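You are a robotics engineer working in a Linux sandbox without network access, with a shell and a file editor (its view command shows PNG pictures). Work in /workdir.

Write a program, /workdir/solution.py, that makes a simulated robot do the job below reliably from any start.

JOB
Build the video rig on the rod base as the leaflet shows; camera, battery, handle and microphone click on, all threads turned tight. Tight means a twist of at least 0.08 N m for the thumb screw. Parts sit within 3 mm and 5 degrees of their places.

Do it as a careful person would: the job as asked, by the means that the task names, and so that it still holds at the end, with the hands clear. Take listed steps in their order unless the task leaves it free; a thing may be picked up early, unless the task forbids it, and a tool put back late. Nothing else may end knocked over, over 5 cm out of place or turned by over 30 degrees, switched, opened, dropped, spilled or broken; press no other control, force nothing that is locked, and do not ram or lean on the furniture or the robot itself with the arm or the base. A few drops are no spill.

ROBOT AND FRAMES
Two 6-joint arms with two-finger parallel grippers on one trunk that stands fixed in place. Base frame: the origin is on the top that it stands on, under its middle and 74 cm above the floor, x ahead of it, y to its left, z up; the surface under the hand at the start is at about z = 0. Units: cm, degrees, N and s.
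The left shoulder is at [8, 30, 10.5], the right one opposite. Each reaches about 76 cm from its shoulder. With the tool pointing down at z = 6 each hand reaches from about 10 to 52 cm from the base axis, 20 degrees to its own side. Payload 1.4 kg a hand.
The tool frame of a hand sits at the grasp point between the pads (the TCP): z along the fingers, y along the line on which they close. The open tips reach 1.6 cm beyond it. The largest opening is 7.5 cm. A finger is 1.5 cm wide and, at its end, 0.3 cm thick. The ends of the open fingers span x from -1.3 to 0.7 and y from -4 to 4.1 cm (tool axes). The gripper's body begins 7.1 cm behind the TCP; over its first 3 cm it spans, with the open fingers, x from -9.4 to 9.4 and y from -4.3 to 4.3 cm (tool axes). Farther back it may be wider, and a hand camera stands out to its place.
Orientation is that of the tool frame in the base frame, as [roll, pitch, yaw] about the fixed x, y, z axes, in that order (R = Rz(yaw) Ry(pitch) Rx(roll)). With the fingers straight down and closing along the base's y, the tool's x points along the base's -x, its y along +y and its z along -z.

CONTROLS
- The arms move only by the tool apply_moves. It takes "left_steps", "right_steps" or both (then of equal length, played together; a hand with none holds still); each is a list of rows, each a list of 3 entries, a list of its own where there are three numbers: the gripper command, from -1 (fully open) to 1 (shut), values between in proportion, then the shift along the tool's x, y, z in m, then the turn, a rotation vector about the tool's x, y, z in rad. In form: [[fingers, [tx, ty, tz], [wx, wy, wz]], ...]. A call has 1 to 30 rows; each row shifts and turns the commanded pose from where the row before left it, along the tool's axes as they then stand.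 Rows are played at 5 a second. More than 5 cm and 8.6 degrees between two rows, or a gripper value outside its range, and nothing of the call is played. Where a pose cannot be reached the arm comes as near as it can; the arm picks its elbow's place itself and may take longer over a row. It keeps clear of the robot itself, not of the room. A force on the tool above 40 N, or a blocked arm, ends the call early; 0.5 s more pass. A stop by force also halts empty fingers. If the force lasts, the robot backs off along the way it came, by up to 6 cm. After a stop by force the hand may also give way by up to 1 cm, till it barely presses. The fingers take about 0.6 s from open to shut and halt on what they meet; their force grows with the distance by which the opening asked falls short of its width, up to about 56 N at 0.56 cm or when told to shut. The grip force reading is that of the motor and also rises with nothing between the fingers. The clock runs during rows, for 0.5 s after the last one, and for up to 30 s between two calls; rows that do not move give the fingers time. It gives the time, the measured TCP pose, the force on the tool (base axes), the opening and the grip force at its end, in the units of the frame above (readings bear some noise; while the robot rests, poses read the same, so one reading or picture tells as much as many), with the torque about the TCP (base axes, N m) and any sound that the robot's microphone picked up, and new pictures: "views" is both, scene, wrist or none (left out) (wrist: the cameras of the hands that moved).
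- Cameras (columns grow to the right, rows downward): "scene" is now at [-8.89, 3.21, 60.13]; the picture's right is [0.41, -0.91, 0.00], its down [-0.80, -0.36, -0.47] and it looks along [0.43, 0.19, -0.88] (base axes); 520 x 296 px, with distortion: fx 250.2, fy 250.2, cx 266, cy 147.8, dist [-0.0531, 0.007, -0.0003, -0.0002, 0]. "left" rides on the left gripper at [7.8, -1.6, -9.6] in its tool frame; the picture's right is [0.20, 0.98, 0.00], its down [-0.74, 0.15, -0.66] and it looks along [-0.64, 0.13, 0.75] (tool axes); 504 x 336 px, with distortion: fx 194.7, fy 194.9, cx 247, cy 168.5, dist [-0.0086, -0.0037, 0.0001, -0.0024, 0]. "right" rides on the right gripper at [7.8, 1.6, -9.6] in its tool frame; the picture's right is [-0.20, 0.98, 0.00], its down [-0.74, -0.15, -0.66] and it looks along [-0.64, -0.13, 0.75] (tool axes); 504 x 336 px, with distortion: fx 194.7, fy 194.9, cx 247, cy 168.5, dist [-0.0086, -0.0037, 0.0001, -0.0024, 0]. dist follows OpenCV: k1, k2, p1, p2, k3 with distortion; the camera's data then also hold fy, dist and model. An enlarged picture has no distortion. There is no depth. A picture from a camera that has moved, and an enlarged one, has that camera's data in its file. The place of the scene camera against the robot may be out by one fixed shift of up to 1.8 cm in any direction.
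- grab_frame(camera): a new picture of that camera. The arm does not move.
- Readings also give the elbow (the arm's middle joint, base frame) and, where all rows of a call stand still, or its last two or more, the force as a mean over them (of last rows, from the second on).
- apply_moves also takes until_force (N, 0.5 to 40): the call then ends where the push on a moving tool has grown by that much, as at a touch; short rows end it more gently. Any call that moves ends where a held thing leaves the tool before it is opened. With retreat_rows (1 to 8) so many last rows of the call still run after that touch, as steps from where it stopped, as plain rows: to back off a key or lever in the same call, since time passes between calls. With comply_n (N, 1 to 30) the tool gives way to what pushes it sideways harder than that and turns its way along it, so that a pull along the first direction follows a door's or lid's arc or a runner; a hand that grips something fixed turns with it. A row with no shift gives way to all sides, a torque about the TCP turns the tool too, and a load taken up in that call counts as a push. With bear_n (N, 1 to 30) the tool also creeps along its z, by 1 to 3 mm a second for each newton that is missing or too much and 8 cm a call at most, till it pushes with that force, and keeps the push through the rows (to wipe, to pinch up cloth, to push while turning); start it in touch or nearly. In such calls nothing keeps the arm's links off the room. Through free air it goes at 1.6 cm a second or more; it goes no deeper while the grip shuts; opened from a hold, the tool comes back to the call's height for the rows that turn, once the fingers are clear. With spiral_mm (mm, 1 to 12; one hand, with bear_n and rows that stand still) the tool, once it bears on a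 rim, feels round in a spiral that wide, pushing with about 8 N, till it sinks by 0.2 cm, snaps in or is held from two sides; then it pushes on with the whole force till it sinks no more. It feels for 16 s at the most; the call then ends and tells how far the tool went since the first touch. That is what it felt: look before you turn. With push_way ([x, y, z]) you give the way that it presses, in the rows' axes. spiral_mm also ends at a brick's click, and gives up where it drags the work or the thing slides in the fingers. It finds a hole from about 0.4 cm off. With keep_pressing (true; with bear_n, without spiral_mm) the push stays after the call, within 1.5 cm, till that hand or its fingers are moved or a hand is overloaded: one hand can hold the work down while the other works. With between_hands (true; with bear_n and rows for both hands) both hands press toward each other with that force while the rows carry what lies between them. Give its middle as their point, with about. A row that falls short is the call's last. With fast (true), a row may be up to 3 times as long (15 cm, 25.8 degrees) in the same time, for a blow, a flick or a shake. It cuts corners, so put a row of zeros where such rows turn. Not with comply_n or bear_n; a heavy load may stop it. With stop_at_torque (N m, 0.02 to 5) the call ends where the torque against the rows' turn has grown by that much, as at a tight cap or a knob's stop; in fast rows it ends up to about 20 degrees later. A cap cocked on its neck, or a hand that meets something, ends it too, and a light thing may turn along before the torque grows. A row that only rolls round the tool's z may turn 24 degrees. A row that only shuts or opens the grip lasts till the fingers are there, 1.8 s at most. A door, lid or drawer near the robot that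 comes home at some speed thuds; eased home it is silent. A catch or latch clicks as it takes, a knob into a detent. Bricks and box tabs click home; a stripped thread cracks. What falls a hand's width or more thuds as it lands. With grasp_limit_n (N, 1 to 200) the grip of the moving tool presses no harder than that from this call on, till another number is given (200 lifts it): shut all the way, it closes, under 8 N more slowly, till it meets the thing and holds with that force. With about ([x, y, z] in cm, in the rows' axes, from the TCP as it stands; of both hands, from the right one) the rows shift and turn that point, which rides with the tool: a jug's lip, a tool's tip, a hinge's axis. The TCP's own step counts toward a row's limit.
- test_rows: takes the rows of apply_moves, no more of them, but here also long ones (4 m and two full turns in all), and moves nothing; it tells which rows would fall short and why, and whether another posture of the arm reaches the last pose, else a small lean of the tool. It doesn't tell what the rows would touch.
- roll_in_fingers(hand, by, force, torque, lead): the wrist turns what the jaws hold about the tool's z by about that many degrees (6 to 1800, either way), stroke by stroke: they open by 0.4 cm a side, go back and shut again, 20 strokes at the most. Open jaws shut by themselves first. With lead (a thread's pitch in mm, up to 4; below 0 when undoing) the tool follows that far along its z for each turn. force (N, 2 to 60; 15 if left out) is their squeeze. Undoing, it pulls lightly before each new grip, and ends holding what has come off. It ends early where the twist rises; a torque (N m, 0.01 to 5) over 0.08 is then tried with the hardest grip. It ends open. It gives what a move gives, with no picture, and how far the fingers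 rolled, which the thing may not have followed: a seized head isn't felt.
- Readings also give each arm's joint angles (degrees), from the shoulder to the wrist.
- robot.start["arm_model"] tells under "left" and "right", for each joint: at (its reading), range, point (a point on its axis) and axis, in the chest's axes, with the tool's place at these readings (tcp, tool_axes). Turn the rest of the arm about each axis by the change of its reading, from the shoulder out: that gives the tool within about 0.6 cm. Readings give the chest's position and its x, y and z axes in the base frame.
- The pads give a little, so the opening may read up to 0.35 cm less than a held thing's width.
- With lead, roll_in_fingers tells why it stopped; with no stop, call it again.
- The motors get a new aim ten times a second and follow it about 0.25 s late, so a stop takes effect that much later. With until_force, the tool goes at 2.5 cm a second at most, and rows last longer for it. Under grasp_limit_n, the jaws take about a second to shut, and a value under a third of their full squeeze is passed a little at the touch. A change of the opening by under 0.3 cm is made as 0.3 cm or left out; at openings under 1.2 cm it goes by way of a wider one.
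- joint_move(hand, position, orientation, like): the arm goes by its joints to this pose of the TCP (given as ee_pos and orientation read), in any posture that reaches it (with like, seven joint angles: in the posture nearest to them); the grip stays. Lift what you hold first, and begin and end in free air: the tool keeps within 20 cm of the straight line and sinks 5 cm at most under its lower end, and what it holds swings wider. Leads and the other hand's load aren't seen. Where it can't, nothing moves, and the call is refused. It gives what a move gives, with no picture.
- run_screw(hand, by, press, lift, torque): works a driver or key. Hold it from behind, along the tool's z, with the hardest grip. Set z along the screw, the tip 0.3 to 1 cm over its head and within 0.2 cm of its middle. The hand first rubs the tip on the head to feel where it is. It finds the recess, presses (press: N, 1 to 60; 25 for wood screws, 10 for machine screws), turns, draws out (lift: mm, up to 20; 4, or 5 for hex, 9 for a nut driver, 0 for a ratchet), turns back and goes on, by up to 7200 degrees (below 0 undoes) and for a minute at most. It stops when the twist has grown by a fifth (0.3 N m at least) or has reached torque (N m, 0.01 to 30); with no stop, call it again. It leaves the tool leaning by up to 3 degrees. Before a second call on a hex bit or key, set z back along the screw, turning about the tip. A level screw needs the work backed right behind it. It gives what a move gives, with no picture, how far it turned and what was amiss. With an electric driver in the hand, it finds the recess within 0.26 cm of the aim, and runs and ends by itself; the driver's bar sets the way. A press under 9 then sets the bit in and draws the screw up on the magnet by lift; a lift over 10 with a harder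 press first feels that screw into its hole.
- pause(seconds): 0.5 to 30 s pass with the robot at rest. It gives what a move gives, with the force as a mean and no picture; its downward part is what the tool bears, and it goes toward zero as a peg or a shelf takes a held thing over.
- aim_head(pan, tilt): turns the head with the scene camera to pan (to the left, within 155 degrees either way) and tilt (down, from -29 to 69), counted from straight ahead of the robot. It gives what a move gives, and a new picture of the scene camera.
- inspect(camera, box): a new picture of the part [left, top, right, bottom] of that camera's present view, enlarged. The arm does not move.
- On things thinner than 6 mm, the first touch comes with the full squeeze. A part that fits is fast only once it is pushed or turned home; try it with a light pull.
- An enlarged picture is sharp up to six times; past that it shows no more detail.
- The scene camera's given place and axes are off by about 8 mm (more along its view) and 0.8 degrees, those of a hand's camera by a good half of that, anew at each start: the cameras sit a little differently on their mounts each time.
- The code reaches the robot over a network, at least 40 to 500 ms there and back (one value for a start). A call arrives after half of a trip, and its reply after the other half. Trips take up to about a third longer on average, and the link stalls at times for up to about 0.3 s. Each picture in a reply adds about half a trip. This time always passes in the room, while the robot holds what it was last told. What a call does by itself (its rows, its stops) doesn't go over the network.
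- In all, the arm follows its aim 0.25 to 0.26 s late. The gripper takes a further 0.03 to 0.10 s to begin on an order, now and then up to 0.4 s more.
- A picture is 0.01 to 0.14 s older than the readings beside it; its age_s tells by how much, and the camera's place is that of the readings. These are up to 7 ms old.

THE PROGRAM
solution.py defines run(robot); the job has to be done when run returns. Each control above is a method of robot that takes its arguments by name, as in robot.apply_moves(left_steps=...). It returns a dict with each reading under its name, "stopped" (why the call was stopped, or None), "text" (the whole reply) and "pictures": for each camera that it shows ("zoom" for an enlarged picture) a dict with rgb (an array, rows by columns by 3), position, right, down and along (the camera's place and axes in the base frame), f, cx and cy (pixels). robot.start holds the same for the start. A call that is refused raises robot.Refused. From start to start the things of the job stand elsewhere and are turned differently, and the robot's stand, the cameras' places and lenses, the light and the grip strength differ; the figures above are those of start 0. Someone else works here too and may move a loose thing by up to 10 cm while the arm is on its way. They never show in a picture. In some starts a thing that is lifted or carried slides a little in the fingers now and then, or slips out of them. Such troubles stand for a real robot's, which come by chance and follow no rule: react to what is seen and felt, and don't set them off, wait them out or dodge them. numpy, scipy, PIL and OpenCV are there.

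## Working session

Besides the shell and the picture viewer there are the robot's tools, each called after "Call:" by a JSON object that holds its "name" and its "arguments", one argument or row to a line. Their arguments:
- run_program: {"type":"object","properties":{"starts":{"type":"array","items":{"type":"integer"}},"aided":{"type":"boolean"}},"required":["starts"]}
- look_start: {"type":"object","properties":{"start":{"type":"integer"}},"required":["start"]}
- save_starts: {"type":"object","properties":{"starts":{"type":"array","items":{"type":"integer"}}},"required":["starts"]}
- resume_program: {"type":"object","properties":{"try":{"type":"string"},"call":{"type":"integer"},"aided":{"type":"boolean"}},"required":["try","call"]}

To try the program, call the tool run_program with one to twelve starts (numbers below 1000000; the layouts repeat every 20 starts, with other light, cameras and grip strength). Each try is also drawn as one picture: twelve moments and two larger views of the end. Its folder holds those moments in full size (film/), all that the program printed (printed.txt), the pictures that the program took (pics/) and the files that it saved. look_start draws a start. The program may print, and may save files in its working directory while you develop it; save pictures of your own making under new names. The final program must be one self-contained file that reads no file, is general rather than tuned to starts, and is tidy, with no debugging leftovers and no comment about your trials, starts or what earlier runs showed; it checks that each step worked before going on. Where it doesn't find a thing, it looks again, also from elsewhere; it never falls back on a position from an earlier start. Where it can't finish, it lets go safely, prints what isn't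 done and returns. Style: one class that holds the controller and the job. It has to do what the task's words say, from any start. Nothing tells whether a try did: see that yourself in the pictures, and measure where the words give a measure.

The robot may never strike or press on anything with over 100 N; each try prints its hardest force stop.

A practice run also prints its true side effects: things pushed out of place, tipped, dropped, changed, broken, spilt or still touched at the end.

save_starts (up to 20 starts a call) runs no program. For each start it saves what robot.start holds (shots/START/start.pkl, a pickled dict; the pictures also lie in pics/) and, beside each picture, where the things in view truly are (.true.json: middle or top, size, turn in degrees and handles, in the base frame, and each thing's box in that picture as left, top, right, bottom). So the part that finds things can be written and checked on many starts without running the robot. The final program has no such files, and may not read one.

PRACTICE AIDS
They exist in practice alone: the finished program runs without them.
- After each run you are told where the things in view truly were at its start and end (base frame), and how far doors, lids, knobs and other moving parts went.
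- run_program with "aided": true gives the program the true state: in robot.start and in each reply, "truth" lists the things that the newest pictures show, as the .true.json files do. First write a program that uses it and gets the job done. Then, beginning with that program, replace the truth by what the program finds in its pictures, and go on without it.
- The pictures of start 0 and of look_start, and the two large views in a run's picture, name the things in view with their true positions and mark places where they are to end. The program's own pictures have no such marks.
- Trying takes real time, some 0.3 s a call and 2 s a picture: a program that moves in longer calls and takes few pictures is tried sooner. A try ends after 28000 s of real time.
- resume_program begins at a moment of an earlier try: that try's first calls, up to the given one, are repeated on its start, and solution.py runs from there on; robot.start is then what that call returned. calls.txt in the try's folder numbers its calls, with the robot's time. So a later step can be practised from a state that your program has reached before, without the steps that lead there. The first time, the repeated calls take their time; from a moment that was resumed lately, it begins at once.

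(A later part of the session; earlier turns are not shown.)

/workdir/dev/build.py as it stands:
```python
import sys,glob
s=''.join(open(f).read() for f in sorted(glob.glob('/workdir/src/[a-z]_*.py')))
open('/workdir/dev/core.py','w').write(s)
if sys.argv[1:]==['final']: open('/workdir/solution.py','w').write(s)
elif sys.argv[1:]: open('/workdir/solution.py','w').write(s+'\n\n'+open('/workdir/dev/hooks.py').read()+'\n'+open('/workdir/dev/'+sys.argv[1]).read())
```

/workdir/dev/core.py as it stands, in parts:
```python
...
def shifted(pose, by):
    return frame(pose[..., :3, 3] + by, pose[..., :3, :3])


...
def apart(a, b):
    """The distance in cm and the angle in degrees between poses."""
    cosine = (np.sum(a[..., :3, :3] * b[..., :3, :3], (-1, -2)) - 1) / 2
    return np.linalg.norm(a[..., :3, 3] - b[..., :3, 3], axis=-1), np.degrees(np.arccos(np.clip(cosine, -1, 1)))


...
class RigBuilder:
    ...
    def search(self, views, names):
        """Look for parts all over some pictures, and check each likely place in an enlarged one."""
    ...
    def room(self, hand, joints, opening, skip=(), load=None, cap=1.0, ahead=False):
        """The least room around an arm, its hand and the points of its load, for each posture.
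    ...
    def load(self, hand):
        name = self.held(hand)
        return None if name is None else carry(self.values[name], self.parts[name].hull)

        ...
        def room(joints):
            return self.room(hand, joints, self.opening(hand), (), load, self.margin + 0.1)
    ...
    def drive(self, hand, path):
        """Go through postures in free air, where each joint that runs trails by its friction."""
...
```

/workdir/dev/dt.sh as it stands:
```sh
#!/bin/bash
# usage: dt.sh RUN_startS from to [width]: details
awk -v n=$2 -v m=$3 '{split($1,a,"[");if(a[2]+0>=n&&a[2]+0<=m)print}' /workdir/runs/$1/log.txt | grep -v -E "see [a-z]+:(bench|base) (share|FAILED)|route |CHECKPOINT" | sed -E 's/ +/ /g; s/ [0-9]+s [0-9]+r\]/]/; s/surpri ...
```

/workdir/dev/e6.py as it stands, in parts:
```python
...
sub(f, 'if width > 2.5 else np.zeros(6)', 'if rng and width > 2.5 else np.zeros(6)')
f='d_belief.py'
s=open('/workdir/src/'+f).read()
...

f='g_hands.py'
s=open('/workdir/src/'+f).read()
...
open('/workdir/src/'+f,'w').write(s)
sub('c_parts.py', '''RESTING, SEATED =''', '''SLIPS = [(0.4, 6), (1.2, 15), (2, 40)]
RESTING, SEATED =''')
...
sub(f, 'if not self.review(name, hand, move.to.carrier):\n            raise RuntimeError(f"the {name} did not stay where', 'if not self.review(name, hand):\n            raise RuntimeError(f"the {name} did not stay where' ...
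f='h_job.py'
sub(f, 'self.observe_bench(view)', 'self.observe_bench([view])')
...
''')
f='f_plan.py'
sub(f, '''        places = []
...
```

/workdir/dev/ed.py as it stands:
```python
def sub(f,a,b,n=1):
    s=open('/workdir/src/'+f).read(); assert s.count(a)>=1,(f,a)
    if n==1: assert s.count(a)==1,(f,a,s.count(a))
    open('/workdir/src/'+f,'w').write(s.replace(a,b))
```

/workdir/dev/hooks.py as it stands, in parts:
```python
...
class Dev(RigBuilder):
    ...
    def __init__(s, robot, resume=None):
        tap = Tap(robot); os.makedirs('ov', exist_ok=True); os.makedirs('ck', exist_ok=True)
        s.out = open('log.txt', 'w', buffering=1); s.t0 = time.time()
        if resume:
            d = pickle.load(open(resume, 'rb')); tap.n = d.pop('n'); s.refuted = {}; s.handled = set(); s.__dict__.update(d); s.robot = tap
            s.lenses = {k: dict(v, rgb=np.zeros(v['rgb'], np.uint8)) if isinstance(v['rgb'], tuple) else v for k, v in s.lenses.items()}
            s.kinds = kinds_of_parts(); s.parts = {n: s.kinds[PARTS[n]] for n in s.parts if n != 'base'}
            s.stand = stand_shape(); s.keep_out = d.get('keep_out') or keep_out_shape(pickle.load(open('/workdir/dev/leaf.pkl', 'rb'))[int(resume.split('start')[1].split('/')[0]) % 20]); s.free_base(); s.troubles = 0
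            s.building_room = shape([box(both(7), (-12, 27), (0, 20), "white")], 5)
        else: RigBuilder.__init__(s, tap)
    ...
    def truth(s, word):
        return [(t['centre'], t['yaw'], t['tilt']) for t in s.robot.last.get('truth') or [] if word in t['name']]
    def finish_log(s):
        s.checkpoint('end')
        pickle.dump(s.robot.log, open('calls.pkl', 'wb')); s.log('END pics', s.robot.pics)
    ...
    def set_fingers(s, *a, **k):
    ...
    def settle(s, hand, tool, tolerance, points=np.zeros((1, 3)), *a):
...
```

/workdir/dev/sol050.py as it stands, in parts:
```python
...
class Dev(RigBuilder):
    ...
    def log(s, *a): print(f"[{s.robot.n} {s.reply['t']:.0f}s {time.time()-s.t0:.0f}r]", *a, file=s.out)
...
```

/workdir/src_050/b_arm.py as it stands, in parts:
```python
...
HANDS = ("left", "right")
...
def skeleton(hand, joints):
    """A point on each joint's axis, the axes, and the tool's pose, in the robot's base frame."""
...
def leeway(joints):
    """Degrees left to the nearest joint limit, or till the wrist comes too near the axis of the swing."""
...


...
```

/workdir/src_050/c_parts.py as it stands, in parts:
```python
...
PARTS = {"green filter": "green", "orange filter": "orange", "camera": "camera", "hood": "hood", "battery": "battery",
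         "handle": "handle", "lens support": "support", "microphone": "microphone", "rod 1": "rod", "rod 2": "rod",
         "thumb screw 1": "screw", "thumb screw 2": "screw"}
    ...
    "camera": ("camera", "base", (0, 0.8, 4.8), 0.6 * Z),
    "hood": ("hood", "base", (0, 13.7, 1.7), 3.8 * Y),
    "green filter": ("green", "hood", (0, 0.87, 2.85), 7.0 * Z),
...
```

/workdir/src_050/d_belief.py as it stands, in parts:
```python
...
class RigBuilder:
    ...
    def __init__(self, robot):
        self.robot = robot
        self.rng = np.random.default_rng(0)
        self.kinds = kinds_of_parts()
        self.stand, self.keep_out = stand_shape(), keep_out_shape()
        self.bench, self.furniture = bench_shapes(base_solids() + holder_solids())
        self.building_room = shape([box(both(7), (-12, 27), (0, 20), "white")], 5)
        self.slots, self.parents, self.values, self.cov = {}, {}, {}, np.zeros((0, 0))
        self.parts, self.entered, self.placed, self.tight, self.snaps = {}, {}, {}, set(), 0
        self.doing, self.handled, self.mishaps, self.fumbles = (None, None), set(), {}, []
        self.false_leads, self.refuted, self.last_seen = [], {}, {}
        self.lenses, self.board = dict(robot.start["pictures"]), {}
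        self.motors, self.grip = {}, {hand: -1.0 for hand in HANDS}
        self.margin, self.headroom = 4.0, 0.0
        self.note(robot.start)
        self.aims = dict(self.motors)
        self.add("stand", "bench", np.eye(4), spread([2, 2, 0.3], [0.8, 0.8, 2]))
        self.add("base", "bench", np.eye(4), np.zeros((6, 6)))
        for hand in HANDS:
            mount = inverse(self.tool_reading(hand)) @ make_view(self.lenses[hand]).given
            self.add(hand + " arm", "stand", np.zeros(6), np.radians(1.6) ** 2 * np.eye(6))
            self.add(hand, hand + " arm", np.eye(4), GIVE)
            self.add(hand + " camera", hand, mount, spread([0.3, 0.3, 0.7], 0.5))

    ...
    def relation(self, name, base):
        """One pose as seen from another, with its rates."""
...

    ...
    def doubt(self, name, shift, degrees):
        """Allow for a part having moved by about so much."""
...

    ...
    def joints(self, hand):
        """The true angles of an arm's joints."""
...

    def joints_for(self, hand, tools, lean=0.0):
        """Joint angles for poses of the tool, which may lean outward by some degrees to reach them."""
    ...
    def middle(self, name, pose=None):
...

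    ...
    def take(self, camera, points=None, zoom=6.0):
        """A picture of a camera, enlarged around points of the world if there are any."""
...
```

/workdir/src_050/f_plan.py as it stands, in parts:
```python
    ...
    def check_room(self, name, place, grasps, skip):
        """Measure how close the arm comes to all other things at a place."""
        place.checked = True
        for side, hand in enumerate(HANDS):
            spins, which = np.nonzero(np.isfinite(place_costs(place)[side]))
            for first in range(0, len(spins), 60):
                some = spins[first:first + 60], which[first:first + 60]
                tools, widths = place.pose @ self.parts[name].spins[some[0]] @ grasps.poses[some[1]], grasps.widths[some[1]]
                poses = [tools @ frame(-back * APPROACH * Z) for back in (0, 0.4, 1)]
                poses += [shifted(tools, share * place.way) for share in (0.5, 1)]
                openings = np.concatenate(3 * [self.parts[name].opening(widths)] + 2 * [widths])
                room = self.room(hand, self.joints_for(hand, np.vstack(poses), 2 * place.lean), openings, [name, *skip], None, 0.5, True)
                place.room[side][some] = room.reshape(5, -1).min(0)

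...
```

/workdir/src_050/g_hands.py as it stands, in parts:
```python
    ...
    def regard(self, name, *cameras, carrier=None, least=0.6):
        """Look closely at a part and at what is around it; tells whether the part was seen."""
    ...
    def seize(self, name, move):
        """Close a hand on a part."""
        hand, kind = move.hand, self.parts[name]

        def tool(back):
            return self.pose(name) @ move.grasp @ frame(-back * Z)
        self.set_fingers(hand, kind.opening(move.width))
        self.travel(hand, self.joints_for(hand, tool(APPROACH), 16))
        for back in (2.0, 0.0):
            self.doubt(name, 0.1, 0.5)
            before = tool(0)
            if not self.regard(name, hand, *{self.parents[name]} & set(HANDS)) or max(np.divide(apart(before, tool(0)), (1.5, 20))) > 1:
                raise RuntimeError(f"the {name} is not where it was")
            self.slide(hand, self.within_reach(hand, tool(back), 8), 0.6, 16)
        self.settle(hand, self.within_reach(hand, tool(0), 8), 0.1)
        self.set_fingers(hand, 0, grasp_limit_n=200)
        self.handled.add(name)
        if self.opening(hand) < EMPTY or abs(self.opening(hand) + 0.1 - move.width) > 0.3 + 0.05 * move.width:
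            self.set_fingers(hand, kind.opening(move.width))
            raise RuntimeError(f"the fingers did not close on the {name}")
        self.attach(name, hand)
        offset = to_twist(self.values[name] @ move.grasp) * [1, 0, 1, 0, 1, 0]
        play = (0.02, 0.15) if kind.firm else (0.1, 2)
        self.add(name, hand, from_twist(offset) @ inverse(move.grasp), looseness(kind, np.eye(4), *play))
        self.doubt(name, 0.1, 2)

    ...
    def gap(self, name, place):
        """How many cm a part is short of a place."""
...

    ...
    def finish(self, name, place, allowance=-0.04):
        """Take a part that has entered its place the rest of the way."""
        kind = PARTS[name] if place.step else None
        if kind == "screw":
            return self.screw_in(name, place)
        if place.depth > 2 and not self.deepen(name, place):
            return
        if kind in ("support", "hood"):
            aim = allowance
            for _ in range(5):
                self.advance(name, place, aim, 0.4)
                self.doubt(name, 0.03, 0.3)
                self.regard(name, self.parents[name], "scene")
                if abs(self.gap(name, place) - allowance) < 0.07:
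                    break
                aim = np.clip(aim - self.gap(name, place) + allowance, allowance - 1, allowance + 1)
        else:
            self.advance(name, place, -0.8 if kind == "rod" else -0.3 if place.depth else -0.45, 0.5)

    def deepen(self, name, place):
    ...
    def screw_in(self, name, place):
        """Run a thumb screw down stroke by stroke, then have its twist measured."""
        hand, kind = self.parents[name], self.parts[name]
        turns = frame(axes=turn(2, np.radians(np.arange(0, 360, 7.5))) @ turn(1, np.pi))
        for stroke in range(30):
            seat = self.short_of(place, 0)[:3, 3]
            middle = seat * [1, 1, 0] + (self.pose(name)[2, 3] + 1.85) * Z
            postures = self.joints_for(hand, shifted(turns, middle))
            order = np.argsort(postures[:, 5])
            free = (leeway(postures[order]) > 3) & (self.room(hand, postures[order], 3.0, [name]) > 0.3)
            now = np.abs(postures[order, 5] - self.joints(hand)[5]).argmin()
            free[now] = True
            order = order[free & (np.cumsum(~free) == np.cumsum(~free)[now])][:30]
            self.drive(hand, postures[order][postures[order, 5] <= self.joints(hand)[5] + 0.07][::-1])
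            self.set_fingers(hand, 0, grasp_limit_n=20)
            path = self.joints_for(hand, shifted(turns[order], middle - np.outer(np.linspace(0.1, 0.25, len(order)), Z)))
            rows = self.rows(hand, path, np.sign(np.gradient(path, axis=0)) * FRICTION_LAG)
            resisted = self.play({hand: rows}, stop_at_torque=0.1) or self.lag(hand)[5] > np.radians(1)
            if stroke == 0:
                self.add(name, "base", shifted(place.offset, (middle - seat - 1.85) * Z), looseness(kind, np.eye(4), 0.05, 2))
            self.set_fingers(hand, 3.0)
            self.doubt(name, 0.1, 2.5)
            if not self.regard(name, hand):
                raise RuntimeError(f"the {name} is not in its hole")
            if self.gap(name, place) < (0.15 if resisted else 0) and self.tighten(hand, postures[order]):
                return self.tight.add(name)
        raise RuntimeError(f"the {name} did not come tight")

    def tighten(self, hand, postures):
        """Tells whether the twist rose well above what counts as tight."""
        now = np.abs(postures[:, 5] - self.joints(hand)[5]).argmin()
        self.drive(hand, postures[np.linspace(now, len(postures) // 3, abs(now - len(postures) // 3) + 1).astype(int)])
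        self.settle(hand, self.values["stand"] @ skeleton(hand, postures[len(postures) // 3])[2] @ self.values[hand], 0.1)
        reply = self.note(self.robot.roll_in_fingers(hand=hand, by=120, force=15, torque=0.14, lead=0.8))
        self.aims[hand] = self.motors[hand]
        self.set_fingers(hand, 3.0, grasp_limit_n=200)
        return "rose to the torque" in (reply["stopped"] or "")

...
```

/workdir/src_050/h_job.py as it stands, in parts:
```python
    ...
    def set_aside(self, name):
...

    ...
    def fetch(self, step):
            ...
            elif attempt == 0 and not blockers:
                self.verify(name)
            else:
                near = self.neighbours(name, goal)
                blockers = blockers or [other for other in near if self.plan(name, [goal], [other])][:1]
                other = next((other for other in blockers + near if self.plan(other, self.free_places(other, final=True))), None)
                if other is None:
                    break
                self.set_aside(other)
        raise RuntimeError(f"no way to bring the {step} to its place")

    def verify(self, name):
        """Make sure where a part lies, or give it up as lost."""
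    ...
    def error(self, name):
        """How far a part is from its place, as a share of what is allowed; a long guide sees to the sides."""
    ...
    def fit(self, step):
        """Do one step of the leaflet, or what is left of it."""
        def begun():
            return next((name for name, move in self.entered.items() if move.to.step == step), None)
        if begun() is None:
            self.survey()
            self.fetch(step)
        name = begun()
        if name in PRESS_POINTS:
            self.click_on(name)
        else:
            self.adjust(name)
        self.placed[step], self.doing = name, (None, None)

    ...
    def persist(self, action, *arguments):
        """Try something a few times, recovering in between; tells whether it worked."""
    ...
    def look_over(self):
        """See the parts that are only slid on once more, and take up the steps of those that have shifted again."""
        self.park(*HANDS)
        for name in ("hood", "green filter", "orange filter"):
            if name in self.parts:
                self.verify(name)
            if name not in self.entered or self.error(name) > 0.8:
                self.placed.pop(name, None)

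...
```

```bash
cd /workdir/dev; python3 - <<'EOF'
import pickle,numpy as np
c=pickle.load(open('/workdir/runs/050_start31/calls.pkl','rb'))
for n,name,k,r in c:
    if 317<=n<=328 and 'left_joint angles' in r: print(n,name,r['left_joint angles'],r['stopped'],[l for l in r['text'].split('\n') if 'roll' in l or 'turn' in l][:2])
import glob
for run in sorted(glob.glob('/workdir/runs/050_*')):
    c=pickle.load(open(run+'/calls.pkl','rb'))
    for i,(n,name,k,r) in enumerate(c):
        if name=='roll_in_fingers': print(run[-2:],n,k['hand'][0],c[i-1][3][k['hand']+'_joint angles'][6],r[k['hand']+'_joint angles'][6],str(r['stopped'])[:110])
EOF
./dt.sh 050_start38 150 235 190 | grep -v "resync\|settle\|see .*bench\|see .*:base" | head -70
```

```text
317 apply_moves [42.3, 26.7, 0.0, 83.8, 69.3, 87.7, 108.9] None ["left joints allow a turn about the tool's z of: [230.0, 0.0]"]
318 apply_moves [42.6, 26.5, 0.0, 84.2, 68.7, 87.8, 109.1] None ["left joints allow a turn about the tool's z of: [230.0, 0.0]"]
319 apply_moves [53.4, 29.4, 0.0, 79.7, 70.5, 87.2, -96.1] None ["left joints allow a turn about the tool's z of: [20.0, -220.0]"]
320 apply_moves [53.5, 29.1, 0.0, 80.0, 70.2, 87.4, -97.0] None ["left joints allow a turn about the tool's z of: [20.0, -220.0]"]
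322 apply_moves [43.7, 40.1, 0.0, 62.3, 77.6, 87.5, 35.5] None ["left joints allow a turn about the tool's z of: [160.0, -80.0]"]
323 apply_moves [44.0, 39.7, 0.0, 63.1, 77.1, 87.4, 35.6] None ["left joints allow a turn about the tool's z of: [160.0, -80.0]"]
324 apply_moves [43.9, 39.7, 0.0, 62.7, 77.3, 87.5, 35.6] None ["left joints allow a turn about the tool's z of: [160.0, -80.0]"]
325 roll_in_fingers [53.1, 26.4, 0.0, 83.6, 70.2, 87.6, -117.7] None ['fingers rolled: 112.0']
326 apply_moves [53.1, 26.4, 0.0, 83.6, 70.2, 87.6, -117.7] None ["left joints allow a turn about the tool's z of: [0.0, -240.0]"]
327 apply_moves [52.8, 25.9, 0.0, 84.8, 69.5, 87.4, -117.7] None ["left joints allow a turn about the tool's z of: [0.0, -240.0]"]
328 apply_moves [52.9, 25.4, 0.0, 85.6, 68.1, 87.1, -117.7] None ["left joints allow a turn about the tool's z of: [0.0, -240.0]"]
20 300 l 41.1 10.2 the twist at the wrist rose to the torque asked for
20 485 l 40.6 -14.9 the twist at the wrist rose to the torque asked for
22 343 l 34.6 16.9 the twist at the wrist rose to the torque asked for
22 510 l 39.3 21.4 the twist at the wrist rose to the torque asked for
24 400 l 33.7 7.9 the twist at the wrist rose to the torque asked for
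24 564 l 32.6 9.1 the twist at the wrist rose to the torque asked for
25 294 l 30.8 4.2 the twist at the wrist rose to the torque asked for
25 468 l 34.7 -1.0 the twist at the wrist rose to the torque asked for
27 369 r -36.4 -31.4 the twist at the wrist rose to the torque asked for
27 537 r -35.7 -13.5 the twist at the wrist rose to the torque asked for
28 397 l 30.8 21.5 the twist at the wrist rose to the torque asked for
28 551 l 36.9 25.8 the twist at the wrist rose to the torque asked for
29 289 r -32.1 -9.3 the twist at the wrist rose to the torque asked for
29 451 r -32.7 -22.9 the twist at the wrist rose to the torque asked for
30 349 r -31.8 18.8 the twist at the wrist rose to the torque asked for
30 515 r -31.2 -14.7 the twist at the wrist rose to the torque asked for
31 325 l 35.6 -117.7 None
31 363 l 35.5 6.3 the twist at the wrist rose to the torque asked for
31 557 l 34.8 2.6 the twist at the wrist rose to the torque asked for
33 342 l 29.6 -2.1 the twist at the wrist rose to the torque asked for
33 495 l 34.6 -1.2 the twist at the wrist rose to the torque asked for
34 304 r -33.4 9.2 the twist at the wrist rose to the torque asked for
34 461 r -34.4 -3.0 the twist at the wrist rose to the torque asked for
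38 424 r -34.7 11.5 the twist at the wrist rose to the torque asked for
38 591 r -35.1 -17.1 the twist at the wrist rose to the torque asked for
[151] play left 1 {'grasp_limit_n': 200} lag [-0.07 0.02 -0.06 0.09 0.01 0.05] F [-0.6, 0.6, 0.9] w 1.38 []
[155] see left:rod 1 share 0.93 n 83 sur 4.1 moved 0.07cm 0.6deg colour 0.73
[155] see scene:rod 1 share 0.87 n 73 sur 5.0 moved 0.11cm 0.7deg colour 0.76
[155] PLAN rod 1 4.0s 7>l16:1.8
[155] PUT rod 1 left near rod [-3.03 10.5 3.01 -0. 0. -0.]
[160] see left:rod 1 share 0.93 n 82 sur 1.4 moved 0.09cm 1.6deg colour 0.67
[160] see scene:rod 1 share 0.97 n 55 sur 1.2 moved 0.10cm 1.6deg colour 0.61
[164] see left:rod 1 share 0.92 n 83 sur 1.2 moved 0.06cm 0.5deg colour 0.61
[164] see scene:rod 1 share 0.98 n 54 sur 1.1 moved 0.06cm 0.5deg colour 0.57
[168] advance to 4.85 got 5.01 lag [-0.17 0.21 -0.15 -0.01 -0.08 -0.09] F [-1.1, 0.1, -2.1] side [0.13 -0. 0.08] [-0.06 0.06 0.21]
[169] advance to 4.20 got 4.21 lag [0.04 0.12 -0.06 -0.09 -0.06 -0.09] F [-0.9, -0.6, -0.6] side [-0.08 0. 0.06] [0.04 0.08 -0.17]
[170] play left 1 {'grasp_limit_n': 6} lag [0.03 0.13 -0.09 0.02 -0.08 -0.15] F [0.7, -0.8, 0.6] w 1.45 []
[171] advance to 2.89 got 3.94 lag [-0.19 0.11 -0.52 -1.75 0.55 -0.03] F [-1.2, 3.7, -1.1] side [-0.05 -0.05 0.12] [2.18 0.38 0.26]
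[175] see left:rod 1 share 0.92 n 77 sur 1.9 moved 0.10cm 3.2deg colour 0.63
[175] see scene:rod 1 share 1.00 n 41 sur 6.4 moved 0.11cm 3.2deg colour 0.56
[176] advance to 4.41 got 4.15 lag [0.06 -0.13 0.6 -0.15 -0.23 -0.16] F [1.1, -1.4, 0.0] side [-0.03 0.01 0.11] [-0.33 0.11 -0.25]
[177] advance to 2.85 got 3.22 lag [-0.05 -0.26 -0.09 -0.62 0.34 -0.01] F [0.2, -1.1, -0.4] side [0.02 -0.02 -0.08] [1.01 0.09 0.05]
[178] advance to 1.92 got 2.60 lag [-0.11 -0.33 0.09 -1.55 0.17 -0.05] F [-0.4, 4.4, -3.1] side [-0.06 -0.04 0.01] [1.71 0.57 0.16]
[182] see left:rod 1 share 0.94 n 69 sur 2.9 moved 0.04cm 3.2deg colour 0.65
[182] see scene:rod 1 share 0.99 n 36 sur 1.3 moved 0.04cm 3.2deg colour 0.60
[183] advance to 3.11 got 2.78 lag [0.03 0.2 0.05 0.61 -0.35 -0.04] F [-0.9, 2.4, -0.5] side [-0.01 0.02 0.03] [-0.9 -0.01 -0.07]
[184] advance to 1.48 got 1.83 lag [-0.05 -0.24 -0.07 -0.62 0.08 -0.22] F [-2.1, 4.3, -2.3] side [-0.01 -0.02 -0.08] [0.97 0.35 -0.11]
[185] advance to 0.53 got 1.52 lag [-0.44 0.58 -1.59 -3.84 -0.36 -0.45] F [-1.2, 7.6, -1.3] side [-0.02 -0.04 0.] [1.65 1.15 0.22]
[189] see left:rod 1 share 0.93 n 68 sur 2.1 moved 0.06cm 2.0deg colour 0.65
[189] see scene:rod 1 share 1.00 n 36 sur 0.8 moved 0.06cm 2.0deg colour 0.61
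[191] advance to 2.16 got 1.83 lag [-0. 0.11 0.22 -0.9 -0.03 -0.21] F [-1.2, 1.9, -0.4] side [0.13 0.02 0.04] [-0.83 -0.26 -0.21]
[191] TROUBLE out of the left arm's reach ['fit', 'fit', 'fetch', 'bring', 'put', 'put', 'finish', 'deepen', 'advance', 'advance', 'line']
[191] RECOVER False
[192] play left 1 {'grasp_limit_n': 200} lag [-0.01 0.01 0.39 -1.03 -0.07 -0.21] F [-0.6, 2.1, -0.2] w 1.38 []
[195] see left:rod 1 share 0.98 n 67 sur 3.5 moved 0.05cm 3.2deg colour 0.64
[195] see scene:rod 1 share 1.00 n 31 sur 4.1 moved 0.05cm 3.2deg colour 0.56
[197] play left 1 {'grasp_limit_n': 6} lag [0.02 -0.38 0.73 -1.58 -0. -0.03] F [-0.9, 3.2, -1.3] w 1.45 []
[197] TROUBLE out of the left arm's reach ['fit', 'fit', 'adjust', 'finish', 'deepen', 'advance', 'advance', 'line']
[197] RECOVER True
[198] play left 1 {'grasp_limit_n': 200} lag [0.06 -0.28 0.55 -1.31 -0.12 -0.14] F [1.6, -5.1, 1.3] w 1.38 []
[201] see left:rod 1 share 0.99 n 66 sur 2.9 moved 0.06cm 1.3deg colour 0.66
[201] see scene:rod 1 share 1.00 n 32 sur 4.0 moved 0.06cm 1.3deg colour 0.54
[203] PLAN rod 1 4.1s 21>l21:0.3
[203] PUT rod 1 left None [16. 37.5 1.55 0. 0. -0.52]
[207] see left:rod 1 share 0.93 n 75 sur 2.6 moved 0.10cm 2.1deg colour 0.67
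[207] see scene:rod 1 share 0.96 n 35 sur 9.1 moved 0.12cm 2.1deg colour 0.66
[211] see left:rod 1 share 0.91 n 79 sur 1.6 moved 0.02cm 0.3deg colour 0.67
[211] see scene:rod 1 share 1.00 n 31 sur 1.8 moved 0.03cm 0.3deg colour 0.60
[212] advance to -0.45 got 0.33 lag [0.17 0.67 0.67 -0.61 0.18 -0.1] F [1.7, -0.8, 2.3] side [0.16 -0.28 0.] [-0.13 -0.69 -0.39]
[214] play left 1 {'grasp_limit_n': 3} lag [-0. -0.06 0.15 -0.19 0.01 0.06] F [-0.6, -0.4, 0.2] w 1.45 []
[215] play left 1 {} lag [0.01 -0.06 0.12 -0.06 0.05 0.09] F [0.3, 0.5, 0.1] w 2.46 []
[219] see left:rod 1 share 0.93 n 143 sur 5.8 moved 0.41cm 0.4deg colour 0.77
[219] see scene:rod 1 share 0.97 n 125 sur 2.8 moved 0.42cm 0.4deg colour 0.67
[219] LEFT rod 1 [16.1 37.22 1.53 0. 0. -0.52] off [0.3 0.39] [([46.1, 19.2, 1.6], 60.0, 4), ([33.0, -7.5, 3.0], -89.0, 16)]
[223] PLAN rod 1 6.3s 0>l14:2.6
[223] PICK rod 1 left w 1.5 grasp [0. 3. 1.2] [0. 0. -1.]
[224] play left 1 {} lag [0.27 -0.26 -0.23 -0.23 0.24 -0.16] F [1.1, -1.3, -0.8] w 2.46 []
[227] see left:rod 1 share 0.94 n 143 sur 3.6 moved 0.14cm 0.2deg colour 0.72
[229] see left:rod 1 share 0.92 n 144 sur 2.0 moved 0.09cm 0.1deg colour 0.73
[232] play left 1 {'grasp_limit_n': 200} lag [0. 0. -0.02 -0.03 0.07 0.03] F [-0.4, 0.0, 0.8] w 1.38 []
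```

```bash
cd /workdir/dev; ./dt.sh 050_start38 1000 1075 190 | grep -v "resync\|see .*bench\|see .*:base" | head -60
```

```text
[1000] advance to -0.40 got 0.05 lag [0.05 0.35 0.33 -1.29 0.59 0.04] F [-0.2, 2.1, -0.3] side [-0.18 -0.06 0.32] [0.81 -0.06 0.12]
[1002] see left:hood share 0.97 n 324 sur 0.2 moved 0.02cm 0.2deg colour 0.88
[1002] see scene:hood share 0.97 n 103 sur 1.9 moved 0.02cm 0.2deg colour 0.77
[1003] advance to -0.48 got -0.01 lag [0.11 0.24 0.43 -1.49 0.7 0.01] F [0.0, 0.2, 1.9] side [-0.25 -0.08 0.29] [1.03 -0.03 -0.01]
[1005] see left:hood share 0.97 n 323 sur 0.0 moved 0.01cm 0.2deg colour 0.88
[1005] see scene:hood share 0.99 n 103 sur 5.2 moved 0.04cm 0.2deg colour 0.75
[1007] play left 1 {'grasp_limit_n': 3} lag [0.16 0.01 0.07 -0.17 0.49 0.16] F [0.7, 1.2, -0.1] w 6.37 []
[1008] play left 1 {} lag [0.16 -0.02 0.16 -0.2 0.51 0.37] F [-0.5, 1.5, 0.2] w 7.36 []
[1012] see left:hood share 0.96 n 367 sur 11.2 moved 0.12cm 0.7deg colour 0.87
[1012] see scene:hood share 0.96 n 114 sur 1.4 moved 0.10cm 0.7deg colour 0.80
[1012] LEFT hood [-0.03 13.65 1.57 -0.01 0. -0.01] off [0.12 0.73] [([29.9, -1.2, 6.8], -90.0, 1)]
[1012] DONE hood hood error 0.27 [([29.9, -1.2, 6.8], -90.0, 1)]
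[1019] see right:hood share 0.92 n 391 sur 1.1 moved 0.05cm 0.2deg colour 0.87
[1019] see scene:hood share 0.94 n 273 sur 0.8 moved 0.05cm 0.2deg colour 0.83
[1020] see right:hood share 0.92 n 390 sur 0.3 moved 0.01cm 0.0deg colour 0.88
[1020] VERIFY hood True [-0.07 13.61 1.63 -0.01 0. -0.01] error 0.18 [([29.9, -1.2, 6.8], -90.0, 1)]
[1024] see right:hood share 0.92 n 366 sur 3.8 moved 0.08cm 0.2deg colour 0.68
[1024] see scene:hood share 0.92 n 388 sur 2.7 moved 0.07cm 0.2deg colour 0.85
[1024] see right:green filter share 0.92 n 119 sur 8.2 moved 0.03cm 0.7deg colour 0.92
[1024] see scene:green filter share 0.98 n 116 sur 19.9 moved 0.03cm 0.7deg colour 0.93
[1025] see right:hood share 0.97 n 362 sur 2.1 moved 0.01cm 0.2deg colour 0.67
[1025] see right:green filter share 0.89 n 119 sur 6.3 moved 0.04cm 0.5deg colour 0.92
[1025] VERIFY green filter True [-0.11 14.96 4.72 0.04 -0.01 -0.01] error 0.56 [([29.9, -3.4, 9.3], -90.0, 1)]
[1029] see right:hood share 0.92 n 292 sur 1.5 moved 0.03cm 0.1deg colour 0.77
[1029] see scene:hood share 0.93 n 390 sur 3.7 moved 0.01cm 0.1deg colour 0.85
[1029] see right:orange filter share 0.95 n 104 sur 0.4 moved 0.04cm 0.4deg colour 0.86
[1029] see scene:orange filter share 1.04 n 110 sur 0.2 moved 0.03cm 0.3deg colour 0.92
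[1030] see right:hood share 0.91 n 294 sur 1.1 moved 0.02cm 0.0deg colour 0.77
[1030] see right:orange filter share 0.95 n 103 sur 0.3 moved 0.02cm 0.2deg colour 0.83
[1030] VERIFY orange filter True [-0.22 16.35 4.64 -0.01 0.02 -0.] error 0.28 [([29.9, -1.6, 9.3], -90.0, 1)]
[1034] PLAN battery 6.9s 31>rT60 r21:1.7
[1034] PICK battery right w 4.0 grasp [-0.78 0. 3.95] [0.87 0. -0.5]
[1035] play right 1 {} lag [-0.17 0.25 -0.3 -0.07 0.2 -0.28] F [0.8, -0.2, 0.5] w 5.08 []
[1038] see right:battery share 0.64 n 102 sur 14.8 moved 0.29cm 0.7deg colour 0.79
[1040] see right:battery share 0.68 n 104 sur 19.1 moved 0.15cm 1.9deg colour 0.83
[1041] TROUBLE the right hand has met something ['fit', 'fit', 'fetch', 'bring', 'pick', 'pick', 'seize', 'slide', 'drive']
[1041] RECOVER False
[1043] play right 1 {} lag [-0.05 -0.22 -0.31 0.76 0.2 -0.15] F [-0.2, 0.5, 1.2] w 6.1 []
[1047] see right:battery share 0.70 n 104 sur 8.6 moved 0.10cm 1.9deg colour 0.82
[1047] see scene:battery share 0.88 n 148 sur 1.3 moved 0.10cm 1.8deg colour 0.85
[1048] see right:battery FAILED n 104
[1048] FORGET battery
[1050] see right:battery share 1.01 n 129 sur 0.1 moved 0.02cm 0.6deg colour 0.85
[1050] identify battery [8.4 -31.2 2.8] True [11.04 -28.8 2.84 -0.75 -1.71 1.79]
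[1052] see right:battery share 1.02 n 129 sur 0.0 moved 0.13cm 1.7deg colour 0.85
[1052] see scene:battery share 0.89 n 176 sur 9.7 moved 0.13cm 1.6deg colour 0.85
[1052] VERIFY battery True [10.98 -28.75 2.86 -0.78 -1.74 1.77] [([38.7, -49.0, 2.8], -165.0, 90)]
[1055] PLAN battery 0.5s 44>r44:0.8
[1055] PICK battery right w 5.2 grasp [0. -0.07 3.57] [0. 0.71 -0.71]
[1056] play right 1 {} lag [-0.27 -0.26 -0.74 0.17 0.08 -0.1] F [-0.2, -0.8, 0.7] w 6.39 []
[1059] see right:battery share 1.04 n 98 sur 9.1 moved 0.15cm 0.8deg colour 0.84
[1061] see right:battery share 1.01 n 92 sur 5.4 moved 0.07cm 0.6deg colour 0.86
[1067] settle in 5 [0.02 0.03 0.] 0.04
[1068] play right 1 {'grasp_limit_n': 200} lag [0.13 0.07 -0.03 -0.01 0.01 0.] F [0.1, 0.9, 0.6] w 5.17 []
[1072] see right:battery share 1.05 n 62 sur 1.2 moved 0.24cm 0.8deg colour 0.85
[1072] see scene:battery share 0.82 n 114 sur 4.2 moved 0.26cm 0.8deg colour 0.82
[1072] PLAN battery 0.3s 44>r44:0.4
[1072] PUT battery right battery [-0.1 -6.14 4.93 -0.01 -0.01 -0.]
```

```bash
cd /workdir/dev; grep "identify battery\|VERIFY battery\|FORGET" ../runs/050_start38/log.txt | cut -c1-150; python3 - <<'EOF'
import re,glob,collections,numpy as np
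st=collections.defaultdict(list)
for run in sorted(glob.glob('/workdir/runs/05[0]_*')+glob.glob('/workdir/runs/049_*')):
    L=open(run+'/log.txt').read().split('\n');cur=None
    for l in L:
        m=re.search(r'^\[(\d+) .*\] PICK (.*?) (left|right) w',l)
        if m: cur=[m.group(2),m.group(3),[],m.group(1)];continue
        if cur:
            m=re.search(r'see %s:%s share ([\d.]+) n (\d+) surprise ([\d.]+)'%(cur[1],cur[0]),l)
            if m: cur[2].append((float(m.group(1)),float(m.group(3))))
            if "'grasp_limit_n': 200" in l or 'TROUBLE' in l:
                if cur[2]:
                    st[cur[0].rstrip(' 12')].append(min(s for s,_ in cur[2]))
                    if min(s for s,_ in cur[2])<.8: print(run[14:],cur[3],cur[0],cur[2],'TROUBLE' if 'TROUBLE' in l else '')
                cur=None
for k,v in st.items(): print(k,len(v),np.percentile(v,[0,5,50]).round(2))
EOF
```

```text
[14 29s 167r] identify battery [  8.4 -31.2   2.8] True [ 10.81 -28.59   3.01   1.75   0.92  -1.91]
[694 1822s 2226r] FORGET camera
[1048 2617s 3092r] FORGET battery
[1050 2617s 3097r] identify battery [  8.4 -31.2   2.8] True [ 11.04 -28.8    2.84  -0.75  -1.71   1.79]
[1052 2617s 3100r] VERIFY battery True [ 10.98 -28.75   2.86  -0.78  -1.74   1.77]  [([38.7, -49.0, 2.8], -165.0, 90)]
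049_start10 101 rod 1 [(0.68, 5.5), (0.75, 2.8)] 
049_start10 894 hood [(0.62, 16.7), (0.66, 6.2)] 
049_start15 131 rod 1 [(0.72, 9.4), (0.79, 2.8)] 
049_start19 130 rod 2 [(0.79, 1.6), (0.81, 0.4)] 
049_start3 130 rod 2 [(0.75, 2.9), (0.76, 1.1)] 
050_start24 58 rod 2 [(0.75, 2.5), (0.79, 1.5)] 
050_start24 157 rod 2 [(0.78, 11.1), (0.77, 18.6)] 
050_start29 103 rod 1 [(0.79, 1.7), (0.79, 0.7)] 
050_start30 124 rod 1 [(0.71, 1.3), (0.75, 0.9)] 
050_start38 1034 battery [(0.64, 14.8), (0.68, 19.1)] TROUBLE
rod 56 [0.68 0.74 0.85]
lens support 37 [0.93 0.95 0.99]
thumb screw 122 [0.88 0.93 0.98]
camera 49 [0.86 0.91 0.97]
hood 39 [0.62 0.91 0.96]
green filter 22 [0.88 0.9  0.95]
orange filter 22 [0.83 0.84 0.94]
battery 38 [0.64 0.84 1.01]
handle 35 [0.88 0.91 0.96]
microphone 45 [0.86 0.87 0.93]
```

```bash
cd /workdir/dev; python3 - <<'EOF'
from ed import sub
f='g_hands.py'
sub(f,'''        if kind in ("support", "hood"):
            aim = allowance
            for _ in range(5):
                self.advance(name, place, aim, 0.4)
                self.doubt(name, 0.03, 0.3)
                self.regard(name, self.parents[name], "scene")
                if abs(self.gap(name, place) - allowance) < 0.07:
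                    break
                aim = np.clip(aim - self.gap(name, place) + allowance, allowance - 1, allowance + 1)
        else:
            self.advance(name, place, -0.8 if kind == "rod" else -0.3 if place.depth else -0.45, 0.5)
''','''        if kind in ("support", "hood", "green", "orange"):
            self.trim(name, place, allowance)
        else:
            self.advance(name, place, -0.8 if kind == "rod" else -0.3 if place.depth else -0.45, 0.5)

    def trim(self, name, place, allowance):
        """Shift a part that is only slid on till it is seen at its place; this also straightens the rods in their bores."""
        aim = allowance - 0.3 * (PARTS[name] != "support")
        for _ in range(5):
            self.advance(name, place, aim, 0.4)
            self.doubt(name, 0.03, 0.3)
            self.regard(name, self.parents[name], "scene", carrier=place.carrier)
            short = 0 if place.out[2] else self.gap(name, place) - allowance
            aside = self.middle(name, self.relation(name, "base")[0])[0]
            if abs(short) < 0.07 and abs(aside) < 0.08:
                break
            aim = np.clip(aim - short, allowance - 1, allowance + 1)
            place.aside = (place.aside - aside * X).clip(-0.45, 0.45)
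''')
sub(f,'''            postures = self.joints_for(hand, shifted(turns, middle))
            order = np.argsort(postures[:, 5])
            free = (leeway(postures[order]) > 3) & (self.room(hand, postures[order], 3.0, [name]) > 0.3)
            now = np.abs(postures[order, 5] - self.joints(hand)[5]).argmin()
            free[now] = True
            order = order[free & (np.cumsum(~free) == np.cumsum(~free)[now])][:30]
            self.drive(hand, postures[order][postures[order, 5] <= self.joints(hand)[5] + 0.07][::-1])
            self.set_fingers(hand, 0, grasp_limit_n=20)
            path = self.joints_for(hand, shifted(turns[order], middle - np.outer(np.linspace(0.1, 0.25, len(order)), Z)))
''','''            turns = turns[np.argsort(self.joints_for(hand, shifted(turns, middle))[:, 5])]
            postures = self.joints_for(hand, shifted(turns, middle))
            free = np.flatnonzero((leeway(postures) > 3) & (self.room(hand, postures, 3.0, [name]) > 0.3))
            spans = [span for span in np.split(free, np.flatnonzero(np.diff(free) > 1) + 1) if len(span) > 3]
            if not spans:
                raise RuntimeError(f"no room to turn the {name}")
            span = min(spans, key=lambda span: np.abs(postures[span, 5] - self.joints(hand)[5]).min())[:30]
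            self.wind(hand, postures, span[0])
            self.set_fingers(hand, 0, grasp_limit_n=20)
            path = self.joints_for(hand, shifted(turns[span], middle - np.outer(np.linspace(0.1, 0.25, len(span)), Z)))
''')
sub(f,'''and self.tighten(hand, postures[order]):''','''and self.tighten(hand, postures, span[len(span) // 3]):''')
sub(f,'''    def tighten(self, hand, postures):
        """Tells whether the twist rose well above what counts as tight."""
        now = np.abs(postures[:, 5] - self.joints(hand)[5]).argmin()
        self.drive(hand, postures[np.linspace(now, len(postures) // 3, abs(now - len(postures) // 3) + 1).astype(int)])
        self.settle(hand, self.values["stand"] @ skeleton(hand, postures[len(postures) // 3])[2] @ self.values[hand], 0.1)
''','''    def wind(self, hand, postures, index):
        """Turn the wrist through some postures, from the nearest one to this one."""
        now = np.abs(postures[:, 5] - self.joints(hand)[5]).argmin()
        self.drive(hand, postures[np.linspace(now, index, abs(now - index) + 1).round().astype(int)])

    def tighten(self, hand, postures, index):
        """Twist a thumb screw on from one of some postures; tells whether the twist rose well above what counts as tight."""
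        self.wind(hand, postures, index)
        self.settle(hand, self.values["stand"] @ skeleton(hand, postures[index])[2] @ self.values[hand], 0.1)
''')
sub(f,'''            if not self.regard(name, hand, *{self.parents[name]} & set(HANDS)) or max(np.divide(apart(before, tool(0)), (1.5, 20))) > 1:
''','''            seen = self.regard(name, hand, *{self.parents[name]} & set(HANDS), least=kind.faintest + 0.25)
            if not seen or max(np.divide(apart(before, tool(0)), (1.5, 20))) > 1:
''')
sub('c_parts.py','(0, 13.7, 1.7), 3.8 * Y','(0, 13.65, 1.7), 3.85 * Y')
sub('h_job.py','''        for name in ("hood", "green filter", "orange filter"):
            if name in self.parts:
                self.verify(name)
            if name not in self.entered or self.error(name) > 0.8:''','''        for name, most in (("hood", 0.9), ("green filter", 1.4), ("orange filter", 1.4)):
            if name in self.parts:
                self.verify(name)
            if name not in self.entered or self.error(name) > most:''')
sub('h_job.py','''                self.set_aside(other)
        raise RuntimeError''','''                self.set_aside(other)
        self.squeeze = min(self.squeeze + 0.15, 0.45)
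        raise RuntimeError''')
sub('h_job.py','''        self.placed[step], self.doing = name, (None, None)''','''        self.placed[step], self.doing, self.squeeze = name, (None, None), 0.0''')
sub('d_belief.py','''        self.margin, self.headroom = 4.0, 0.0''','''        self.margin, self.headroom, self.squeeze = 4.0, 0.0, 0.0''')
sub('f_plan.py','''        """Measure how close the arm comes to all other things at a place."""''','''        """Measure how close the arm comes to all other things at a place; in a tight spot, less room will do."""''')
sub('f_plan.py','''room.reshape(5, -1).min(0)''','''room.reshape(5, -1).min(0) + self.squeeze''')
EOF
sed -i 's/s.refuted = {}; s.handled = set(); /s.refuted = {}; s.handled = set(); s.squeeze = 0.0; /' hooks.py
grep -n "def leeway" -A8 ../src/b_arm.py; grep -n "^LOWER\|^UPPER\|RESERVE =" ../src/b_arm.py
cat > x6.py <<'EOF'
def run(robot):
    import traceback
    j=Dev(robot,'/workdir/runs/050_start33/ck/668.pkl');j.patience=3
    adv=j.advance
    def advance(name,place,gap,*a):
        g=adv(name,place,gap,*a)
        if gap<0:
            j.take('scene');j.log('TRUTH aside',place.aside,'est',j.middle(name,j.relation(name,'base')[0]),j.truth('hood'),j.truth('green'),j.truth('orange'))
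        return g
    j.advance=advance
    try:
        with contextlib.redirect_stdout(j.out):
            place=j.entered['hood'].to;place.offset[1,3]=13.65
            for step in ('hood','green filter','orange filter'): j.persist(j.fit,step)
            j.look_over()
    except BaseException: j.log('CRASH', traceback.format_exc()[-900:])
    finally: j.finish_log()
EOF
python3 build.py x6.py
```

```text
71:def leeway(joints):
72-    """Degrees left to the nearest joint limit, or till the wrist comes too near the axis of the swing."""
73-    slopes = np.cumsum(joints[..., 1:4], -1) - [0, FOREARM_BEND, 0]
74-    out = np.sin(slopes) @ [UPPER_ARM, FOREARM, WRIST_LINK]
75-    return np.minimum(np.degrees(np.minimum(joints - LOWER, UPPER - joints).min(-1)), 2 * (out - 9))
76-
77-
78-def sag(hand, joints, point, weight):
79-    """How far the links hang below the motors' readings under their own weight and one at a point of the tool."""
--
94:def leeway_under(hand, joints, point, weight):
95-    """The leeway with such a weight, which also ends where it draws the tool too far from the motors' aim."""
96-    if weight < 1:
97-        return leeway(joints)
98-    yielded = torques(hand, joints, point, weight) / STIFFNESS
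99-    droop = apart(skeleton(hand, joints)[2], skeleton(hand, joints - yielded)[2])[0]
100-    return np.min([leeway(joints), leeway(joints - yielded), 20 * (MOST_DROOP - droop)], 0)
101-
102-
7:UPPER_ARM, FOREARM, WRIST_LINK, FOREARM_BEND = 26.4, 25.23, 7.4, np.radians(13.77)
10:LOWER = np.radians([-143, -83, 24, -83, -83, -113])
11:UPPER = np.radians([143, 113, 168, 83, 83, 113])
12:RESERVE = np.radians(4.4)
```

Call:
{"name": "resume_program", "arguments": {
  "try": "050_start33",
  "call": 668,
  "aided": true
}}

```text
start 33: the program crashed; ended at 1727 s after 0 calls; force stops 0; side effects: rig matte is still touched; picture: runs/052_start33/film.png
truly, at the start (base frame, cm): rig rod middle [33.6, 40.0, 2.3], turned -90.0 degrees; rig rod middle [44.3, 46.9, 1.5], turned 180.0 degrees; lens support middle [28.5, 21.7, 2.8], turned -125.0 degrees; matte box hood middle [22.0, 43.1, 6.1], turned -104.0 degrees; orange filter slide middle [43.0, 22.8, 5.8], turned -90.0 degrees; green filter slide middle [43.0, 17.2, 5.8], turned -90.0 degrees; thumb screw middle [44.0, 0.8, 1.7], turned -87.0 degrees; thumb screw middle [36.0, 23.3, 1.8], turned 151.0 degrees; box camera middle [22.9, -20.6, 3.6], turned 175.0 degrees; block battery middle [45.1, -24.7, 2.8], turned -167.0 degrees; top handle middle [36.3, -33.9, 1.9], turned -12.0 degrees; rig microphone middle [45.5, -12.6, 2.3], turned -29.0 degrees; white lead middle [42.0, -38.0, 0.3]; green lead middle [42.0, -41.5, 0.3]; yellow lead middle [42.0, -45.0, 0.3]; white plug middle [25.0, -38.0, 0.6], turned -90.0 degrees
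truly, at the end (base frame, cm): rig rod middle [33.0, 12.5, 3.0], turned 90.0 degrees; rig rod middle [27.0, 12.5, 3.0], turned 90.0 degrees; lens support middle [30.0, 13.4, 3.6], turned -90.0 degrees; matte box hood middle [30.0, 19.0, 6.9], turned -90.0 degrees; orange filter slide middle [43.0, 22.8, 5.8], turned -90.0 degrees; green filter slide middle [43.0, 17.2, 5.8], turned -90.0 degrees; thumb screw middle [27.0, 9.4, 5.2], turned -117.0 degrees; box camera middle [30.0, 6.7, 8.1], turned -90.0 degrees; block battery middle [45.1, -24.8, 2.8], turned -166.0 degrees; top handle middle [36.3, -34.0, 1.9], turned -11.0 degrees; rig microphone middle [45.5, -12.6, 2.3], turned -28.0 degrees; video rig work board middle [35.5, 8.5, 1.5], turned -90.0 degrees; rod base middle [30.0, 2.0, 2.8], turned -90.0 degrees; video rig leaflet middle [64.7, 10.2, 13.3], turned -91.0 degrees; blue plug middle [25.0, 56.0, 0.6], turned -90.0 degrees; blue lead middle [42.0, 56.0, 0.3]
Traceback (most recent call last):
  File "solution.py", line 2704, in run
    finally: j.finish_log()
             ~~~~~~~~~~~~^^
  File "solution.py", line 2591, in finish_log
    s.checkpoint('end')
    ~~~~~~~~~~~~^^^^^^^
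  File "solution.py", line 2582, in checkpoint
    pickle.dump(d, open(f'ck/{s.robot.n}.pkl', 'wb'))
    ~~~~~~~~~~~^^^^^^^^^^^^^^^^^^^^^^^^^^^^^^^^^^^^^^
AttributeError: Can't get local object 'run.<locals>.advance'
```

```bash
cd /workdir/dev; cat > x6.py <<'EOF'
class J(Dev):
    def advance(j,name,place,gap,*a):
        g=Dev.advance(j,name,place,gap,*a)
        if gap<0:
            j.take('scene');j.log('TRUTH aside',place.aside,'est',j.middle(name,j.relation(name,'base')[0]),j.truth('hood'),j.truth('green'),j.truth('orange'))
        return g
def run(robot):
    import traceback
    j=J(robot,'/workdir/runs/050_start33/ck/668.pkl');j.patience=3
    try:
        with contextlib.redirect_stdout(j.out):
            place=j.entered['hood'].to;place.offset[1,3]=13.65
            for step in ('hood','green filter','orange filter'): j.persist(j.fit,step)
            j.look_over()
    except BaseException: j.log('CRASH', traceback.format_exc()[-900:])
    finally: j.finish_log()
EOF
python3 build.py x6.py
```

```text
(no output)
```

Call:
{"name": "resume_program", "arguments": {
  "try": "050_start33",
  "call": 668,
  "aided": true
}}

```text
start 33: the program ran to its end; ended at 1998 s after 153 calls; force stops 0; side effects: none; picture: runs/053_start33/film.png
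truly, at the start (base frame, cm): rig rod middle [33.6, 40.0, 2.3], turned -90.0 degrees; rig rod middle [44.3, 46.9, 1.5], turned 180.0 degrees; lens support middle [28.5, 21.7, 2.8], turned -125.0 degrees; matte box hood middle [22.0, 43.1, 6.1], turned -104.0 degrees; orange filter slide middle [43.0, 22.8, 5.8], turned -90.0 degrees; green filter slide middle [43.0, 17.2, 5.8], turned -90.0 degrees; thumb screw middle [44.0, 0.8, 1.7], turned -87.0 degrees; thumb screw middle [36.0, 23.3, 1.8], turned 151.0 degrees; box camera middle [22.9, -20.6, 3.6], turned 175.0 degrees; block battery middle [45.1, -24.7, 2.8], turned -167.0 degrees; top handle middle [36.3, -33.9, 1.9], turned -12.0 degrees; rig microphone middle [45.5, -12.6, 2.3], turned -29.0 degrees; white lead middle [42.0, -38.0, 0.3]; green lead middle [42.0, -41.5, 0.3]; yellow lead middle [42.0, -45.0, 0.3]; white plug middle [25.0, -38.0, 0.6], turned -90.0 degrees
truly, at the end (base frame, cm): rig rod middle [33.0, 12.5, 2.9], turned 90.0 degrees; rig rod middle [27.0, 12.5, 2.9], turned 90.0 degrees; lens support middle [30.0, 13.4, 3.6], turned -90.0 degrees; matte box hood middle [30.0, 18.9, 6.8], turned -90.0 degrees; orange filter slide middle [30.0, 18.4, 9.3], turned -90.0 degrees; green filter slide middle [30.0, 16.5, 9.3], turned -90.0 degrees; thumb screw middle [27.0, 9.4, 5.2], turned -117.0 degrees; box camera middle [30.0, 6.7, 8.1], turned -90.0 degrees; block battery middle [45.1, -24.8, 2.8], turned -167.0 degrees; top handle middle [36.3, -34.0, 1.8], turned -10.0 degrees; rig microphone middle [45.5, -12.6, 2.3], turned -28.0 degrees; video rig work board middle [35.5, 8.5, 1.5], turned -90.0 degrees; rod base middle [30.0, 2.0, 2.8], turned -90.0 degrees; blue plug middle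 [25.0, 56.0, 0.6], turned -90.0 degrees; red plug middle [25.0, 60.0, 0.6], turned -90.0 degrees; blue lead middle [42.0, 56.0, 0.3]
```

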